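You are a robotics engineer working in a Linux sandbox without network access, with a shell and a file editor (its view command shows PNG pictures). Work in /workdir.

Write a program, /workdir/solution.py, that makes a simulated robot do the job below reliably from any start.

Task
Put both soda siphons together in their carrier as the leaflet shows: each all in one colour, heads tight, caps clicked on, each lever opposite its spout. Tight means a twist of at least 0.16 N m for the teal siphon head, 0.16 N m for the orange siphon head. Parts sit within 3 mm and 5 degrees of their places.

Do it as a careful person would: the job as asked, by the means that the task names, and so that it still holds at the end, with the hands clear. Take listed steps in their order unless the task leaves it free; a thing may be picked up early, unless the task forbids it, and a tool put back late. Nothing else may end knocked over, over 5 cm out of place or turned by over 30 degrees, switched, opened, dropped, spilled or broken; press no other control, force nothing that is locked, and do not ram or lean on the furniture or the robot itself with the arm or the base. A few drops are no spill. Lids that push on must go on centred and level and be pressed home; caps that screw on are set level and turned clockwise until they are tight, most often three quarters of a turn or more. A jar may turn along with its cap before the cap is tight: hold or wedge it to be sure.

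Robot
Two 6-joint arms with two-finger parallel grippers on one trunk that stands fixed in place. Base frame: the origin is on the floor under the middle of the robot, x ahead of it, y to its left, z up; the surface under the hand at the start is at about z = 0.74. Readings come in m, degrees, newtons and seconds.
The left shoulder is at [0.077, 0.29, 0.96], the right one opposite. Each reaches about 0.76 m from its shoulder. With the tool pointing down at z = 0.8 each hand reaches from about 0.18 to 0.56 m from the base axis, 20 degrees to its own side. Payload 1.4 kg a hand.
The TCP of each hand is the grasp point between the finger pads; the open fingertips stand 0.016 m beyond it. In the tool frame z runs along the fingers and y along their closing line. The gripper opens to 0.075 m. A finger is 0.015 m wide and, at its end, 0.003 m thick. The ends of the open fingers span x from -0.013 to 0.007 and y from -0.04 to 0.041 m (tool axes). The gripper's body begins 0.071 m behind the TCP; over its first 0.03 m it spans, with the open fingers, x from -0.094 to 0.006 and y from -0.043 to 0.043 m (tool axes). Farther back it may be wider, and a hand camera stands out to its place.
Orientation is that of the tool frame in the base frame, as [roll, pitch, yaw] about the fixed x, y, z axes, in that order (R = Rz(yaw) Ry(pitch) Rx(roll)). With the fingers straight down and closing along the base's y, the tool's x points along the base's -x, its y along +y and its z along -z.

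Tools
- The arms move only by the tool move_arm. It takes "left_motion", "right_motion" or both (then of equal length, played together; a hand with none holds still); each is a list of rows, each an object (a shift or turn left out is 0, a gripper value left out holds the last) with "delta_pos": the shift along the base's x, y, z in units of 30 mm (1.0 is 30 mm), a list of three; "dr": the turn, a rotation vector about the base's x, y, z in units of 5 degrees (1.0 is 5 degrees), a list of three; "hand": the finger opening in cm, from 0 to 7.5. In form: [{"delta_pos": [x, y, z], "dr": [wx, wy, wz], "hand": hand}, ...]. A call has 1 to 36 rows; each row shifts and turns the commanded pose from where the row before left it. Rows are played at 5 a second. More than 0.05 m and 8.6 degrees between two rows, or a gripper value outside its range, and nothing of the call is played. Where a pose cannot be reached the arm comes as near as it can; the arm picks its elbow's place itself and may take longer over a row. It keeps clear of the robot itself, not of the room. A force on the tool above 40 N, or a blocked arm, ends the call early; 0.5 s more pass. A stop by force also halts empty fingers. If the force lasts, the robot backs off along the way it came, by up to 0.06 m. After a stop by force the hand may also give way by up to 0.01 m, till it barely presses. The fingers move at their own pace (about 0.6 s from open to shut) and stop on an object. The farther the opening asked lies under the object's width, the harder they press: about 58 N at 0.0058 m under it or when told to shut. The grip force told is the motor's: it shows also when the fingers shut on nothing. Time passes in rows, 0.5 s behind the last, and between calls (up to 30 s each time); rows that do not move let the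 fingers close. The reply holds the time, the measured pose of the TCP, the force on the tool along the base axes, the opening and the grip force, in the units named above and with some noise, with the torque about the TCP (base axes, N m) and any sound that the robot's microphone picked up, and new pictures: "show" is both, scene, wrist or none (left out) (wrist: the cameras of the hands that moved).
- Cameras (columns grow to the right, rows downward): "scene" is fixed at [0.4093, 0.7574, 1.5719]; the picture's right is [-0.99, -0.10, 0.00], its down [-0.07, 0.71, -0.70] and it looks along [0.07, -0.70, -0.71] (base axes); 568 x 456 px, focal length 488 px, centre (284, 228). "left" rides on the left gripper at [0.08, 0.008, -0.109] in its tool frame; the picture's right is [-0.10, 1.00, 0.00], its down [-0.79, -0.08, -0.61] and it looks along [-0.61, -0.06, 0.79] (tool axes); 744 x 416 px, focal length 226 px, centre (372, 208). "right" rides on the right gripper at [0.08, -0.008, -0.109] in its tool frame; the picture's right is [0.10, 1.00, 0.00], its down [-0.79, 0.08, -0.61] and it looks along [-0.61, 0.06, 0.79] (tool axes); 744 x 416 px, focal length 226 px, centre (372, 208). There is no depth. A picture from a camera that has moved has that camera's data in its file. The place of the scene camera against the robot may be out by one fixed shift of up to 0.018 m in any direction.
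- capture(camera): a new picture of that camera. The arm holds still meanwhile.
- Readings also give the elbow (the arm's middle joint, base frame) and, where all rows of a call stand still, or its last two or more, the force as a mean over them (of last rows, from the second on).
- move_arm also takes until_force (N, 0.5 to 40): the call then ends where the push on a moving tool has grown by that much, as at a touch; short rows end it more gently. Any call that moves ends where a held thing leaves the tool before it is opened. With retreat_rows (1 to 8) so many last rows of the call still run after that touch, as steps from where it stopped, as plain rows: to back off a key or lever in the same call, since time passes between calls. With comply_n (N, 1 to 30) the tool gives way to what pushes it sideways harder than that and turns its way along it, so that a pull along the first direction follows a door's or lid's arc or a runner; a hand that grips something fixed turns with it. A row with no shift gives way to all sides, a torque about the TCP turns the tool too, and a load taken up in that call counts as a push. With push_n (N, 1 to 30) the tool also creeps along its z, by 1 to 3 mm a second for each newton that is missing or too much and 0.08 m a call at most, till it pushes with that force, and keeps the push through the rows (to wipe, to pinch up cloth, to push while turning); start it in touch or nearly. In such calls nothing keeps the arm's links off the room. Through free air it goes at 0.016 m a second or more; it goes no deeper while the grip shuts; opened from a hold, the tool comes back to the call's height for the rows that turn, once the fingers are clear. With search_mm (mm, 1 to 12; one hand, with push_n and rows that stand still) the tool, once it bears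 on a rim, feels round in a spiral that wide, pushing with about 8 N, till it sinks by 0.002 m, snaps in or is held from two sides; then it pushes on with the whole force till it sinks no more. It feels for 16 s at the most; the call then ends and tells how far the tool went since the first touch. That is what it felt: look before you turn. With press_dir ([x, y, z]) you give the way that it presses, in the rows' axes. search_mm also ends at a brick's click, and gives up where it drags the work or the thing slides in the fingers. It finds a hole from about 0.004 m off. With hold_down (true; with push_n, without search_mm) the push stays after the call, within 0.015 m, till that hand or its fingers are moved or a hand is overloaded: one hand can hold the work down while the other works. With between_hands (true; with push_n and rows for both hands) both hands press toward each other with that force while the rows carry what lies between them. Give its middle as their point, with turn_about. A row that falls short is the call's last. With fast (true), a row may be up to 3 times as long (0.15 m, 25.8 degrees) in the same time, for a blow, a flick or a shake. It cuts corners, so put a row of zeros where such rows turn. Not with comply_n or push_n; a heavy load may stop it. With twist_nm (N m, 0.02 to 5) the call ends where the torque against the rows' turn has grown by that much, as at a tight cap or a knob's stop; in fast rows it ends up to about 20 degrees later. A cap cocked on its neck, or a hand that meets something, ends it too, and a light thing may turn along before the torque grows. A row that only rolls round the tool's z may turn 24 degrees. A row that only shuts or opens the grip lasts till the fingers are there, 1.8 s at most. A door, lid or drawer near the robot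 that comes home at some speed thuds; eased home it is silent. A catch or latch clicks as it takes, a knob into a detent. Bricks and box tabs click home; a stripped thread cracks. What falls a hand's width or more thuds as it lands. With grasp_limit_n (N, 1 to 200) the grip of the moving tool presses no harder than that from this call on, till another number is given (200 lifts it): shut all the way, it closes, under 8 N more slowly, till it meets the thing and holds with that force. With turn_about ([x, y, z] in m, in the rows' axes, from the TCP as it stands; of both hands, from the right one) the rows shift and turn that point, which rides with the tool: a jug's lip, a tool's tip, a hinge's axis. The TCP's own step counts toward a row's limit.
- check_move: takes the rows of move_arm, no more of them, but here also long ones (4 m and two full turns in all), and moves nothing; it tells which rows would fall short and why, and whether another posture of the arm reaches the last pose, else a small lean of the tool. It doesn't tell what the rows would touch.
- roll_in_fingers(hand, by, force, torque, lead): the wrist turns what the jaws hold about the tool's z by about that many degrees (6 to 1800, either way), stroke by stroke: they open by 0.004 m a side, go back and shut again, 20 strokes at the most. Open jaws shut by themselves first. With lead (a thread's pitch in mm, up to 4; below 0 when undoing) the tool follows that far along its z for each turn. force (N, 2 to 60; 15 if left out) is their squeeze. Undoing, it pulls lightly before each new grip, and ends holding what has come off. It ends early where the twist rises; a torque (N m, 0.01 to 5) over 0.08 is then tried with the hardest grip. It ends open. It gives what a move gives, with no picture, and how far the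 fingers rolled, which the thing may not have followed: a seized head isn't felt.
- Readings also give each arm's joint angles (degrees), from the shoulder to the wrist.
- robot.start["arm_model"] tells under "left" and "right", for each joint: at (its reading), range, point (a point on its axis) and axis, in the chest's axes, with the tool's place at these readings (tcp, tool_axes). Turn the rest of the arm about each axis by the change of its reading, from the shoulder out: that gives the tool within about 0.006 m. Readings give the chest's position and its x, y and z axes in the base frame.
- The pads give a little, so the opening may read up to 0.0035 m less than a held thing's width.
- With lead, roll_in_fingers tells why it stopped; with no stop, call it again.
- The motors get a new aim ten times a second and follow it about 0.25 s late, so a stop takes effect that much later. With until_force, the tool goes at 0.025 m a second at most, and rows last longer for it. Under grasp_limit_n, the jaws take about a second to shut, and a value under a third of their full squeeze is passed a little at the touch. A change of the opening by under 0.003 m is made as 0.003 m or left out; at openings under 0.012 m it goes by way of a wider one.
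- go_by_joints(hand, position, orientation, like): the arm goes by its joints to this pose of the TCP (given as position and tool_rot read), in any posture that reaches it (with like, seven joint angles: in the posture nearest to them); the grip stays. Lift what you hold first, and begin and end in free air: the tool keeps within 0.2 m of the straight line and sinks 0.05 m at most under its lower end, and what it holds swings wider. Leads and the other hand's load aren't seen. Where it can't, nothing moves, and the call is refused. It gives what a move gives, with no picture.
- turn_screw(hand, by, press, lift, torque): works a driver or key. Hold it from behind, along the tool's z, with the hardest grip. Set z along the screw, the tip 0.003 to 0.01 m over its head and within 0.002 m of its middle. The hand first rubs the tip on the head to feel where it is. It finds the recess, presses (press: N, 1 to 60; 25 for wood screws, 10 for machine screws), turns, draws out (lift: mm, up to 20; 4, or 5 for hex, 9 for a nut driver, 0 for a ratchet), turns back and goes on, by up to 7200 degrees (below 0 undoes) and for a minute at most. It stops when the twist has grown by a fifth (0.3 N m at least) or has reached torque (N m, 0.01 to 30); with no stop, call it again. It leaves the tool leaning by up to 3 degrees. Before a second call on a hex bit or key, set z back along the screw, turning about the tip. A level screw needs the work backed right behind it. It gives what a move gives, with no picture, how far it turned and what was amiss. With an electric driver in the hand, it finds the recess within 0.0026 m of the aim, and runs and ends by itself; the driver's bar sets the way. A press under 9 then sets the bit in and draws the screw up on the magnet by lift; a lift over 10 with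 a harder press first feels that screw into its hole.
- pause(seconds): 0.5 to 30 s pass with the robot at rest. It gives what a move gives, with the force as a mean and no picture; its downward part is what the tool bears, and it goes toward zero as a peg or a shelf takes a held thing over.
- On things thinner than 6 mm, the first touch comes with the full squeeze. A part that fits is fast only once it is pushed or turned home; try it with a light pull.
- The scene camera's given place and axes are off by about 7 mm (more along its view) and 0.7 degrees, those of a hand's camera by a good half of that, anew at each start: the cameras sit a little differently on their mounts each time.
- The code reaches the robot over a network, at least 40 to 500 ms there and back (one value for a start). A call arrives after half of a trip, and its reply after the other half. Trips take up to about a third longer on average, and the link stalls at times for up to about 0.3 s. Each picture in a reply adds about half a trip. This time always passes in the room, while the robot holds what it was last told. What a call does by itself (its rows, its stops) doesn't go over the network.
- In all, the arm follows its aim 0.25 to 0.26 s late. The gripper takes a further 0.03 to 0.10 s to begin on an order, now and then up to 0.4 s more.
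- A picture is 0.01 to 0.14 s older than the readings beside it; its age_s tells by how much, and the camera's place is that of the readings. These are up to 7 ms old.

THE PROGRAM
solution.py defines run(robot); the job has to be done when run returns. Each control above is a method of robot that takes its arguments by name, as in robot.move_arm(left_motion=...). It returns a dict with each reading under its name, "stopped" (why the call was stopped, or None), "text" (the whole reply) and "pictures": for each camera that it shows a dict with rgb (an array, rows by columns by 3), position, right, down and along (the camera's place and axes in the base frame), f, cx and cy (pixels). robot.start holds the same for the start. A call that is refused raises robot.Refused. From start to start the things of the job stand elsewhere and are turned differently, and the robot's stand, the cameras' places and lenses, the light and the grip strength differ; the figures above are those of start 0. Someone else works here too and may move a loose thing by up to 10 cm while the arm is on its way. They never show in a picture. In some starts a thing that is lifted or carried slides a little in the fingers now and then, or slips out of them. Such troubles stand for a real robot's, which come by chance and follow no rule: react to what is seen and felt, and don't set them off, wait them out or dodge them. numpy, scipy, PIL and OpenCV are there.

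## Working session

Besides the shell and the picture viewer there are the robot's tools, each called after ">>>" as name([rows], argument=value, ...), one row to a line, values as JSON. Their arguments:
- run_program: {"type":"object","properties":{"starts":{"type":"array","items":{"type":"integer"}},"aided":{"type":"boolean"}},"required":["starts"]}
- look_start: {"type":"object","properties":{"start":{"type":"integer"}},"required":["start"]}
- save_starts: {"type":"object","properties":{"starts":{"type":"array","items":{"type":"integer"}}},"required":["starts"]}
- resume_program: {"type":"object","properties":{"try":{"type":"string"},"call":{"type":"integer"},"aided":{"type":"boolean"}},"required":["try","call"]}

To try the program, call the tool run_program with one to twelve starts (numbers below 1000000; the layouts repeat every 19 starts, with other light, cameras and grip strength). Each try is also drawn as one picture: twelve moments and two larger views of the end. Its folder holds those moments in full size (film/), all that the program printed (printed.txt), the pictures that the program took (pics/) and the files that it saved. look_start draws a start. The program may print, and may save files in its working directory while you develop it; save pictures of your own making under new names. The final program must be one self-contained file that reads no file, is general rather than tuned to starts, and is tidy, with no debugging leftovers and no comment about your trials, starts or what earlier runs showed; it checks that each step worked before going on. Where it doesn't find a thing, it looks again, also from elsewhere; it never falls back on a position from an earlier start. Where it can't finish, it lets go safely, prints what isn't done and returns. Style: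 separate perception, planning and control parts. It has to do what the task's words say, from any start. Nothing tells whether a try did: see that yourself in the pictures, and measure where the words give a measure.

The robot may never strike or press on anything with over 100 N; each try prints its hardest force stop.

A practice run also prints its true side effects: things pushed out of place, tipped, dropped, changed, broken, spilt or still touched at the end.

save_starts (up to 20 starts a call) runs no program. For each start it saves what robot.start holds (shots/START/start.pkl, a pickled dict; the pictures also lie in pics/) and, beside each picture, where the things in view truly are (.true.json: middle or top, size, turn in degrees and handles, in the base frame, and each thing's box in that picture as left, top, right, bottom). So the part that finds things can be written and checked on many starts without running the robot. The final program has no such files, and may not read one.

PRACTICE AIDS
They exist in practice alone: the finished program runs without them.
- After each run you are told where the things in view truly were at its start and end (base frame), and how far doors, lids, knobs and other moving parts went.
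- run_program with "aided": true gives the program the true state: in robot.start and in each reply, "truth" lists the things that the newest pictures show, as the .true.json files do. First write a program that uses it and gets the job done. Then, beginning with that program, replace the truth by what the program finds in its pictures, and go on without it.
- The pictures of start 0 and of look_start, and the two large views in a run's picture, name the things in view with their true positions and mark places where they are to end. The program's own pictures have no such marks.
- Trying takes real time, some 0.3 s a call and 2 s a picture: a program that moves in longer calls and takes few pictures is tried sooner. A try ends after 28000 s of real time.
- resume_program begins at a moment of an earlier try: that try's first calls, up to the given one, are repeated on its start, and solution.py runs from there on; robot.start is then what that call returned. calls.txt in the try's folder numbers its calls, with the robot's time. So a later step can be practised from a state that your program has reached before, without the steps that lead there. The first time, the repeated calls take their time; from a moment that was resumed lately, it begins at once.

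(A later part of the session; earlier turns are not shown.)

>>> run_program(starts=[192,194,195,200,202,207,193,198,203,204,206,208], aided=true)

```text
start 192: the program ran to its end; ended at 1660 s after 983 calls; force stops 0; side effects: none; picture: runs/034_start192/film.png
truly, at the start (base frame, m): teal siphon bottle middle [0.41, 0.137, 0.817], turned 29.0 degrees; rubber neck seal middle [0.279, -0.048, 0.747], turned 179.0 degrees; dip tube middle [0.438, -0.241, 0.819], turned -94.0 degrees; orange siphon bottle middle [0.628, 0.259, 0.817], turned 171.0 degrees; rubber neck seal middle [0.255, 0.195, 0.747], turned -103.0 degrees; dip tube middle [0.433, -0.305, 0.819], turned -94.0 degrees; teal siphon head middle [0.438, -0.394, 0.756], turned 9.0 degrees; teal lever cap middle [0.336, -0.254, 0.754], turned 14.0 degrees; orange siphon head middle [0.301, -0.406, 0.756], turned -91.0 degrees; orange lever cap middle [0.469, -0.488, 0.754], turned -168.0 degrees; siphon carrier middle [0.55, -0.08, 0.762], turned -90.0 degrees; tube stand middle [0.435, -0.273, 0.769], turned -94.0 degrees
truly, at the end (base frame, m): teal siphon bottle middle [0.549, -0.017, 0.829], turned 100.0 degrees; orange siphon bottle middle [0.549, -0.142, 0.829], turned -130.0 degrees; teal siphon head middle [0.534, -0.016, 0.925], turned -92.0 degrees; teal lever cap middle [0.564, -0.018, 0.957], turned -93.0 degrees; orange siphon head middle [0.533, -0.142, 0.925], turned -88.0 degrees; orange lever cap middle [0.563, -0.142, 0.957], turned -89.0 degrees; tube stand middle [0.436, -0.273, 0.769], turned -94.0 degrees
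Setback: the teal cap doesn't sit in its place
Setback: the orange cap doesn't sit in its place
leave: 983 calls, 1660 s, real 2715 s, cpu 108 s, 350 MB

start 194: the program ran to its end; ended at 1557 s after 915 calls; force stops 0; side effects: none; picture: runs/034_start194/film.png
truly, at the start (base frame, m): teal siphon bottle middle [0.426, 0.13, 0.817], turned 154.0 degrees; rubber neck seal middle [0.472, 0.248, 0.747], turned -75.0 degrees; dip tube middle [0.468, -0.203, 0.819], turned -81.0 degrees; brass valve pin middle [0.284, -0.326, 0.756], turned -143.0 degrees; orange siphon bottle middle [0.597, 0.193, 0.817], turned -86.0 degrees; rubber neck seal middle [0.403, -0.125, 0.747], turned 164.0 degrees; dip tube middle [0.478, -0.266, 0.819], turned -81.0 degrees; brass valve pin middle [0.321, -0.104, 0.756], turned 125.0 degrees; teal siphon head middle [0.281, -0.191, 0.756], turned -138.0 degrees; teal lever cap middle [0.411, -0.016, 0.754], turned -11.0 degrees; orange siphon head middle [0.506, -0.535, 0.756], turned -70.0 degrees; orange lever cap middle [0.577, -0.334, 0.754], turned -132.0 degrees; tube stand middle [0.473, -0.235, 0.769], turned -81.0 degrees; siphon carrier middle [0.55, -0.03, 0.762], turned -90.0 degrees
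truly, at the end (base frame, m): teal siphon bottle middle [0.55, 0.031, 0.829], turned -124.0 degrees; orange siphon bottle middle [0.549, -0.091, 0.829], turned -83.0 degrees; teal siphon head middle [0.535, 0.032, 0.925], turned -96.0 degrees; teal lever cap middle [0.565, 0.029, 0.957], turned -96.0 degrees; orange siphon head middle [0.533, -0.091, 0.925], turned -90.0 degrees; orange lever cap middle [0.563, -0.091, 0.957], turned -90.0 degrees; tube stand middle [0.473, -0.235, 0.769], turned -80.0 degrees
Setback: the fingers missed the brass pin
leave: 915 calls, 1557 s, real 2536 s, cpu 87 s, 344 MB

start 195: the program ran to its end; ended at 1611 s after 1042 calls; force stops 0; side effects: none; picture: runs/034_start195/film.png
truly, at the start (base frame, m): teal siphon bottle middle [0.321, 0.178, 0.817], turned 81.0 degrees; rubber neck seal middle [0.62, 0.263, 0.747], turned -106.0 degrees; dip tube middle [0.486, -0.11, 0.819], turned -90.0 degrees; brass valve pin middle [0.51, 0.122, 0.756], turned -146.0 degrees; orange siphon bottle middle [0.499, 0.335, 0.817], turned -110.0 degrees; rubber neck seal middle [0.493, 0.244, 0.747], turned 115.0 degrees; dip tube middle [0.486, -0.174, 0.819], turned -90.0 degrees; brass valve pin middle [0.525, -0.266, 0.756], turned -128.0 degrees; teal siphon head middle [0.384, -0.197, 0.756], turned 138.0 degrees; teal lever cap middle [0.644, -0.152, 0.754], turned -108.0 degrees; orange siphon head middle [0.468, -0.327, 0.756], turned -176.0 degrees; orange lever cap middle [0.471, 0.037, 0.754], turned 43.0 degrees; tube stand middle [0.486, -0.142, 0.769], turned -90.0 degrees; siphon carrier middle [0.6, 0.07, 0.762], turned -90.0 degrees
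truly, at the end (base frame, m): teal siphon bottle middle [0.601, 0.133, 0.829], turned 173.0 degrees; orange siphon bottle middle [0.6, 0.009, 0.829], turned -60.0 degrees; teal siphon head middle [0.585, 0.132, 0.925], turned -88.0 degrees; teal lever cap middle [0.615, 0.133, 0.957], turned -88.0 degrees; orange siphon head middle [0.584, 0.008, 0.925], turned -87.0 degrees; orange lever cap middle [0.614, 0.01, 0.957], turned -87.0 degrees
Setback: the white tube doesn't sit in its place
Setback: the white tube doesn't go in
Setback: the white tube doesn't go in
Setback: the brass pin has shifted in the fingers
Setback: the teal cap doesn't sit in its place
leave: 1042 calls, 1611 s, real 2726 s, cpu 150 s, 350 MB

start 200: the program ran to its end; ended at 1756 s after 932 calls; force stops 0; side effects: none; picture: runs/034_start200/film.png
truly, at the start (base frame, m): teal siphon bottle middle [0.422, 0.138, 0.817], turned 77.0 degrees; rubber neck seal middle [0.582, 0.268, 0.747], turned -115.0 degrees; dip tube middle [0.534, -0.316, 0.819], turned -93.0 degrees; brass valve pin middle [0.459, -0.034, 0.756], turned 42.0 degrees; orange siphon bottle middle [0.565, 0.139, 0.817], turned 4.0 degrees; rubber neck seal middle [0.452, 0.219, 0.747], turned -75.0 degrees; dip tube middle [0.531, -0.38, 0.819], turned -93.0 degrees; brass valve pin middle [0.436, -0.163, 0.756], turned 53.0 degrees; teal siphon head middle [0.765, -0.343, 0.756], turned -57.0 degrees; teal lever cap middle [0.451, -0.105, 0.754], turned -73.0 degrees; orange siphon head middle [0.405, -0.252, 0.756], turned 29.0 degrees; orange lever cap middle [0.483, -0.489, 0.754], turned 5.0 degrees; tube stand middle [0.532, -0.348, 0.769], turned -93.0 degrees; siphon carrier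 middle [0.6, -0.08, 0.762], turned -90.0 degrees
truly, at the end (base frame, m): teal siphon bottle middle [0.598, -0.018, 0.829], turned 77.0 degrees; orange siphon bottle middle [0.598, -0.142, 0.829], turned 69.0 degrees; teal siphon head middle [0.583, -0.018, 0.925], turned -91.0 degrees; teal lever cap middle [0.613, -0.018, 0.957], turned -91.0 degrees; orange siphon head middle [0.583, -0.141, 0.925], turned -94.0 degrees; orange lever cap middle [0.613, -0.144, 0.957], turned -95.0 degrees; tube stand middle [0.532, -0.348, 0.769], turned -93.0 degrees
Setback: stopped in row 8 (left hand): the held thing left the tool; the commanded pose is now the measured one
Setback: the teal cap doesn't sit in its place
leave: 932 calls, 1756 s, real 2751 s, cpu 218 s, 351 MB

start 202: the program ran to its end; ended at 2199 s after 1086 calls; force stops 0; side effects: none; picture: runs/034_start202/film.png
truly, at the start (base frame, m): teal siphon bottle middle [0.486, 0.554, 0.817], turned -39.0 degrees; rubber neck seal middle [0.561, 0.254, 0.747], turned -50.0 degrees; dip tube middle [0.506, -0.145, 0.819], turned -111.0 degrees; brass valve pin middle [0.37, -0.001, 0.756], turned 61.0 degrees; orange siphon bottle middle [0.362, 0.144, 0.817], turned -17.0 degrees; rubber neck seal middle [0.305, 0.028, 0.747], turned 114.0 degrees; dip tube middle [0.482, -0.205, 0.819], turned -111.0 degrees; brass valve pin middle [0.44, 0.241, 0.756], turned -8.0 degrees; teal siphon head middle [0.676, -0.139, 0.756], turned -5.0 degrees; teal lever cap middle [0.477, -0.345, 0.754], turned 38.0 degrees; orange siphon head middle [0.715, -0.311, 0.756], turned 60.0 degrees; orange lever cap middle [0.478, 0.01, 0.754], turned 9.0 degrees; tube stand middle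 [0.494, -0.175, 0.769], turned -111.0 degrees; siphon carrier middle [0.6, 0.07, 0.762], turned -90.0 degrees
truly, at the end (base frame, m): teal siphon bottle middle [0.6, 0.133, 0.829], turned 11.0 degrees; orange siphon bottle middle [0.599, 0.009, 0.829], turned 102.0 degrees; teal siphon head middle [0.585, 0.133, 0.925], turned -88.0 degrees; teal lever cap middle [0.615, 0.134, 0.957], turned -89.0 degrees; orange siphon head middle [0.583, 0.009, 0.925], turned -90.0 degrees; orange lever cap middle [0.613, 0.009, 0.957], turned -90.0 degrees; tube stand middle [0.494, -0.175, 0.769], turned -111.0 degrees
leave: 1086 calls, 2198 s, real 3429 s, cpu 190 s, 350 MB

start 207: the program ran to its end; ended at 1740 s after 822 calls; force stops 0; side effects: none; picture: runs/034_start207/film.png
truly, at the start (base frame, m): teal siphon bottle middle [0.523, 0.207, 0.817], turned -140.0 degrees; rubber neck seal middle [0.308, 0.176, 0.747], turned 151.0 degrees; dip tube middle [0.385, -0.288, 0.819], turned -97.0 degrees; brass valve pin middle [0.385, 0.025, 0.756], turned -74.0 degrees; orange siphon bottle middle [0.397, 0.159, 0.817], turned 0.0 degrees; rubber neck seal middle [0.377, -0.122, 0.747], turned 118.0 degrees; dip tube middle [0.378, -0.351, 0.819], turned -97.0 degrees; brass valve pin middle [0.259, -0.183, 0.756], turned -52.0 degrees; teal siphon head middle [0.354, -0.191, 0.756], turned 101.0 degrees; teal lever cap middle [0.537, -0.351, 0.754], turned -60.0 degrees; orange siphon head middle [0.254, -0.459, 0.756], turned 158.0 degrees; orange lever cap middle [0.456, -0.48, 0.754], turned -127.0 degrees; tube stand middle [0.381, -0.32, 0.769], turned -97.0 degrees; siphon carrier middle [0.5, -0.08, 0.762], turned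 -90.0 degrees
truly, at the end (base frame, m): teal siphon bottle middle [0.499, -0.018, 0.829], turned -66.0 degrees; orange siphon bottle middle [0.499, -0.141, 0.829], turned 76.0 degrees; teal siphon head middle [0.483, -0.018, 0.925], turned -90.0 degrees; teal lever cap middle [0.513, -0.018, 0.957], turned -89.0 degrees; orange siphon head middle [0.484, -0.14, 0.925], turned -92.0 degrees; orange lever cap middle [0.514, -0.141, 0.957], turned -92.0 degrees; tube stand middle [0.383, -0.32, 0.769], turned -97.0 degrees
leave: 822 calls, 1740 s, real 2700 s, cpu 89 s, 349 MB

start 193: the program ran to its end; ended at 1416 s after 867 calls; force stops 0; side effects: none; picture: runs/034_start193/film.png
truly, at the start (base frame, m): teal siphon bottle middle [0.405, 0.448, 0.817], turned 5.0 degrees; rubber neck seal middle [0.539, 0.252, 0.747], turned -95.0 degrees; dip tube middle [0.504, -0.126, 0.819], turned -89.0 degrees; brass valve pin middle [0.433, 0.305, 0.756], turned 40.0 degrees; orange siphon bottle middle [0.377, 0.141, 0.817], turned -118.0 degrees; rubber neck seal middle [0.654, -0.139, 0.747], turned -45.0 degrees; dip tube middle [0.505, -0.19, 0.819], turned -89.0 degrees; brass valve pin middle [0.479, -0.062, 0.756], turned 176.0 degrees; teal siphon head middle [0.601, -0.279, 0.756], turned 86.0 degrees; teal lever cap middle [0.442, 0.022, 0.754], turned -153.0 degrees; orange siphon head middle [0.778, -0.176, 0.756], turned 141.0 degrees; orange lever cap middle [0.475, -0.295, 0.754], turned 141.0 degrees; tube stand middle [0.505, -0.158, 0.769], turned -89.0 degrees; siphon carrier middle [0.6, 0.07, 0.762], turned -90.0 degrees
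truly, at the end (base frame, m): teal siphon bottle middle [0.601, 0.134, 0.829], turned 111.0 degrees; orange siphon bottle middle [0.599, 0.009, 0.829], turned 29.0 degrees; teal siphon head middle [0.585, 0.133, 0.925], turned -89.0 degrees; teal lever cap middle [0.616, 0.134, 0.957], turned -90.0 degrees; orange siphon head middle [0.584, 0.009, 0.925], turned -91.0 degrees; orange lever cap middle [0.614, 0.009, 0.957], turned -90.0 degrees
leave: 867 calls, 1416 s, real 2335 s, cpu 118 s, 429 MB

start 198: the program ran to its end; ended at 1994 s after 1146 calls; force stops 0; side effects: soda bottle0 is still touched; soda lever0 is still touched; soda head0 is still touched; picture: runs/034_start198/film.png
truly, at the start (base frame, m): teal siphon bottle middle [0.444, 0.383, 0.817], turned -128.0 degrees; rubber neck seal middle [0.431, 0.067, 0.747], turned 159.0 degrees; dip tube middle [0.492, -0.031, 0.819], turned -84.0 degrees; brass valve pin middle [0.505, 0.022, 0.756], turned 135.0 degrees; orange siphon bottle middle [0.428, 0.239, 0.817], turned -142.0 degrees; rubber neck seal middle [0.636, 0.414, 0.747], turned -61.0 degrees; dip tube middle [0.498, -0.095, 0.819], turned -84.0 degrees; brass valve pin middle [0.427, 0.114, 0.756], turned -59.0 degrees; teal siphon head middle [0.485, -0.205, 0.756], turned 117.0 degrees; teal lever cap middle [0.576, -0.34, 0.754], turned -112.0 degrees; orange siphon head middle [0.635, -0.007, 0.756], turned -180.0 degrees; orange lever cap middle [0.646, -0.131, 0.754], turned 66.0 degrees; tube stand middle [0.495, -0.063, 0.769], turned -84.0 degrees; siphon carrier middle [0.6, 0.17, 0.762], turned -90.0 degrees
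truly, at the end (base frame, m): teal siphon bottle middle [0.235, 0.096, 0.779], turned -135.0 degrees; brass valve pin middle [0.6, 0.109, 0.949], turned 150.0 degrees; orange siphon bottle middle [0.6, 0.109, 0.829], turned -15.0 degrees; teal siphon head middle [0.297, 0.024, 0.797], turned -136.0 degrees; teal lever cap middle [0.327, 0.007, 0.769], turned -136.0 degrees; orange siphon head middle [0.584, 0.109, 0.925], turned -91.0 degrees; orange lever cap middle [0.646, -0.131, 0.754], turned 66.0 degrees; tube stand middle [0.495, -0.063, 0.769], turned -84.0 degrees; siphon carrier middle [0.6, 0.17, 0.762], turned -90.0 degrees
Setback: the teal cap doesn't sit in its place
Setback: stopped in row 15 (left hand): the arm was blocked; the commanded pose is now the measured one
Setback: the brass pin is nowhere to be seen
Setback: the teal bottle is nowhere to be seen
Setback: the teal bottle is nowhere to be seen
Setback: the teal bottle is nowhere to be seen
Setback: the teal bottle is nowhere to be seen
Setback: the teal bottle is nowhere to be seen
Setback: the teal bottle is nowhere to be seen
Setback: the left hand didn't get there
Setback: the left hand didn't get there
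Setback: the left hand didn't get there
Not done: fitting the pin of the teal siphon
Not done: fitting the cap of the teal siphon
Not done: fitting the cap of the orange siphon
leave: 1146 calls, 1994 s, real 3659 s, cpu 149 s, 422 MB

start 203: the program ran to its end; ended at 1749 s after 976 calls; force stops 0; side effects: none; picture: runs/034_start203/film.png
truly, at the start (base frame, m): teal siphon bottle middle [0.422, 0.27, 0.817], turned 77.0 degrees; rubber neck seal middle [0.539, -0.194, 0.747], turned -140.0 degrees; dip tube middle [0.466, -0.19, 0.819], turned -91.0 degrees; brass valve pin middle [0.336, -0.239, 0.756], turned 97.0 degrees; orange siphon bottle middle [0.725, 0.2, 0.817], turned 157.0 degrees; rubber neck seal middle [0.525, 0.371, 0.747], turned 99.0 degrees; dip tube middle [0.465, -0.254, 0.819], turned -91.0 degrees; brass valve pin middle [0.392, -0.232, 0.756], turned 42.0 degrees; teal siphon head middle [0.478, -0.386, 0.756], turned -28.0 degrees; teal lever cap middle [0.653, -0.302, 0.754], turned -82.0 degrees; orange siphon head middle [0.735, -0.195, 0.756], turned -101.0 degrees; orange lever cap middle [0.626, -0.386, 0.754], turned 87.0 degrees; siphon carrier middle [0.6, -0.03, 0.762], turned -90.0 degrees; tube stand middle [0.466, -0.222, 0.769], turned -91.0 degrees
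truly, at the end (base frame, m): teal siphon bottle middle [0.599, 0.032, 0.829], turned 135.0 degrees; orange siphon bottle middle [0.598, -0.091, 0.829], turned -112.0 degrees; teal siphon head middle [0.583, 0.032, 0.925], turned -90.0 degrees; teal lever cap middle [0.613, 0.032, 0.957], turned -90.0 degrees; orange siphon head middle [0.583, -0.091, 0.925], turned -90.0 degrees; orange lever cap middle [0.613, -0.091, 0.957], turned -90.0 degrees; tube stand middle [0.466, -0.222, 0.769], turned -91.0 degrees
Setback: stopped in row 14 (left hand): the held thing left the tool; the commanded pose is now the measured one
Setback: the brass pin doesn't sit in its place
Setback: the teal cap doesn't sit in its place
leave: 976 calls, 1749 s, real 2882 s, cpu 253 s, 393 MB

start 204: the program ran to its end; ended at 1584 s after 1008 calls; force stops 0; side effects: none; picture: runs/034_start204/film.png
truly, at the start (base frame, m): teal siphon bottle middle [0.387, 0.267, 0.817], turned -144.0 degrees; rubber neck seal middle [0.512, 0.048, 0.747], turned -26.0 degrees; dip tube middle [0.515, -0.305, 0.819], turned -77.0 degrees; brass valve pin middle [0.395, -0.373, 0.756], turned -103.0 degrees; orange siphon bottle middle [0.703, 0.208, 0.817], turned -178.0 degrees; rubber neck seal middle [0.352, 0.084, 0.747], turned 3.0 degrees; dip tube middle [0.529, -0.368, 0.819], turned -77.0 degrees; brass valve pin middle [0.449, -0.056, 0.756], turned 130.0 degrees; teal siphon head middle [0.417, -0.607, 0.756], turned -110.0 degrees; teal lever cap middle [0.474, -0.223, 0.754], turned -171.0 degrees; orange siphon head middle [0.318, -0.309, 0.756], turned -139.0 degrees; orange lever cap middle [0.761, -0.51, 0.754], turned -36.0 degrees; tube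 stand middle [0.522, -0.336, 0.769], turned -77.0 degrees; siphon carrier middle [0.6, -0.13, 0.762], turned -90.0 degrees
truly, at the end (base frame, m): teal siphon bottle middle [0.599, -0.067, 0.829], turned -160.0 degrees; brass valve pin middle [0.6, -0.191, 0.949], turned -74.0 degrees; orange siphon bottle middle [0.6, -0.192, 0.829], turned -106.0 degrees; teal siphon head middle [0.583, -0.067, 0.925], turned -90.0 degrees; teal lever cap middle [0.613, -0.067, 0.957], turned -90.0 degrees; orange siphon head middle [0.584, -0.191, 0.925], turned -91.0 degrees; orange lever cap middle [0.789, -0.519, 0.754], turned -76.0 degrees; tube stand middle [0.523, -0.336, 0.769], turned -78.0 degrees
Setback: the white tube doesn't go in
Setback: the orange head doesn't sit in its place
Setback: the brass pin doesn't sit in its place
Setback: the fingers missed the orange cap
Setback: no hand can get at the orange cap
Setback: no hand can get at the orange cap
Setback: no hand can get at the orange cap
Setback: no hand can get at the orange cap
Setback: the fingers missed the orange cap
Setback: no hand can get at the orange cap
Setback: no hand can get at the orange cap
Not done: fitting the cap of the orange siphon
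leave: 1008 calls, 1584 s, real 2593 s, cpu 150 s, 379 MB

start 206: the program ran to its end; ended at 1585 s after 952 calls; force stops 0; side effects: none; picture: runs/034_start206/film.png
truly, at the start (base frame, m): teal siphon bottle middle [0.509, 0.421, 0.817], turned 168.0 degrees; rubber neck seal middle [0.551, 0.192, 0.747], turned -74.0 degrees; dip tube middle [0.516, -0.208, 0.819], turned -76.0 degrees; brass valve pin middle [0.312, -0.162, 0.756], turned 95.0 degrees; orange siphon bottle middle [0.401, 0.183, 0.817], turned 56.0 degrees; rubber neck seal middle [0.426, 0.068, 0.747], turned -18.0 degrees; dip tube middle [0.532, -0.27, 0.819], turned -76.0 degrees; brass valve pin middle [0.395, -0.117, 0.756], turned 134.0 degrees; teal siphon head middle [0.305, -0.381, 0.756], turned -130.0 degrees; teal lever cap middle [0.385, -0.031, 0.754], turned 104.0 degrees; orange siphon head middle [0.634, -0.335, 0.756], turned 5.0 degrees; orange lever cap middle [0.64, -0.166, 0.754], turned 19.0 degrees; tube stand middle [0.524, -0.239, 0.769], turned -76.0 degrees; siphon carrier middle [0.6, 0.02, 0.762], turned -90.0 degrees
truly, at the end (base frame, m): teal siphon bottle middle [0.599, 0.083, 0.829], turned -85.0 degrees; orange siphon bottle middle [0.599, -0.041, 0.829], turned 130.0 degrees; teal siphon head middle [0.584, 0.083, 0.925], turned -91.0 degrees; teal lever cap middle [0.614, 0.083, 0.957], turned -91.0 degrees; orange siphon head middle [0.584, -0.041, 0.925], turned -90.0 degrees; orange lever cap middle [0.614, -0.041, 0.957], turned -90.0 degrees; tube stand middle [0.524, -0.239, 0.769], turned -76.0 degrees
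Setback: stopped in row 7 (right hand): the held thing left the tool; the commanded pose is now the measured one
leave: 952 calls, 1585 s, real 2600 s, cpu 208 s, 365 MB

start 208: the program ran to its end; ended at 1741 s after 1132 calls; force stops 0; side effects: none; picture: runs/034_start208/film.png
truly, at the start (base frame, m): teal siphon bottle middle [0.451, 0.198, 0.817], turned -126.0 degrees; rubber neck seal middle [0.49, -0.149, 0.747], turned 1.0 degrees; dip tube middle [0.435, -0.211, 0.819], turned -81.0 degrees; brass valve pin middle [0.713, -0.127, 0.756], turned -14.0 degrees; orange siphon bottle middle [0.629, 0.088, 0.817], turned 65.0 degrees; rubber neck seal middle [0.391, 0.042, 0.747], turned 147.0 degrees; dip tube middle [0.445, -0.274, 0.819], turned -81.0 degrees; brass valve pin middle [0.575, -0.342, 0.756], turned 118.0 degrees; teal siphon head middle [0.625, -0.51, 0.756], turned -178.0 degrees; teal lever cap middle [0.421, -0.101, 0.754], turned 31.0 degrees; orange siphon head middle [0.44, -0.447, 0.756], turned -9.0 degrees; orange lever cap middle [0.542, -0.662, 0.754], turned -179.0 degrees; tube stand middle [0.44, -0.243, 0.769], turned -81.0 degrees; siphon carrier middle [0.6, -0.13, 0.762], turned -90.0 degrees
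truly, at the end (base frame, m): teal siphon bottle middle [0.6, -0.067, 0.829], turned -103.0 degrees; orange siphon bottle middle [0.599, -0.191, 0.829], turned 137.0 degrees; teal siphon head middle [0.585, -0.067, 0.925], turned -91.0 degrees; teal lever cap middle [0.615, -0.067, 0.957], turned -91.0 degrees; orange siphon head middle [0.584, -0.191, 0.925], turned -89.0 degrees; orange lever cap middle [0.614, -0.191, 0.957], turned -88.0 degrees; tube stand middle [0.442, -0.242, 0.769], turned -80.0 degrees
Setback: stopped in row 9 (right hand): the held thing left the tool; the commanded pose is now the measured one
Setback: no hand can get at the red seal
Setback: no hand can get at the red seal
Setback: the fingers missed the red seal
Setback: the white tube doesn't sit in its place
Setback: the teal cap doesn't sit in its place
leave: 1132 calls, 1741 s, real 2842 s, cpu 143 s, 395 MB
```

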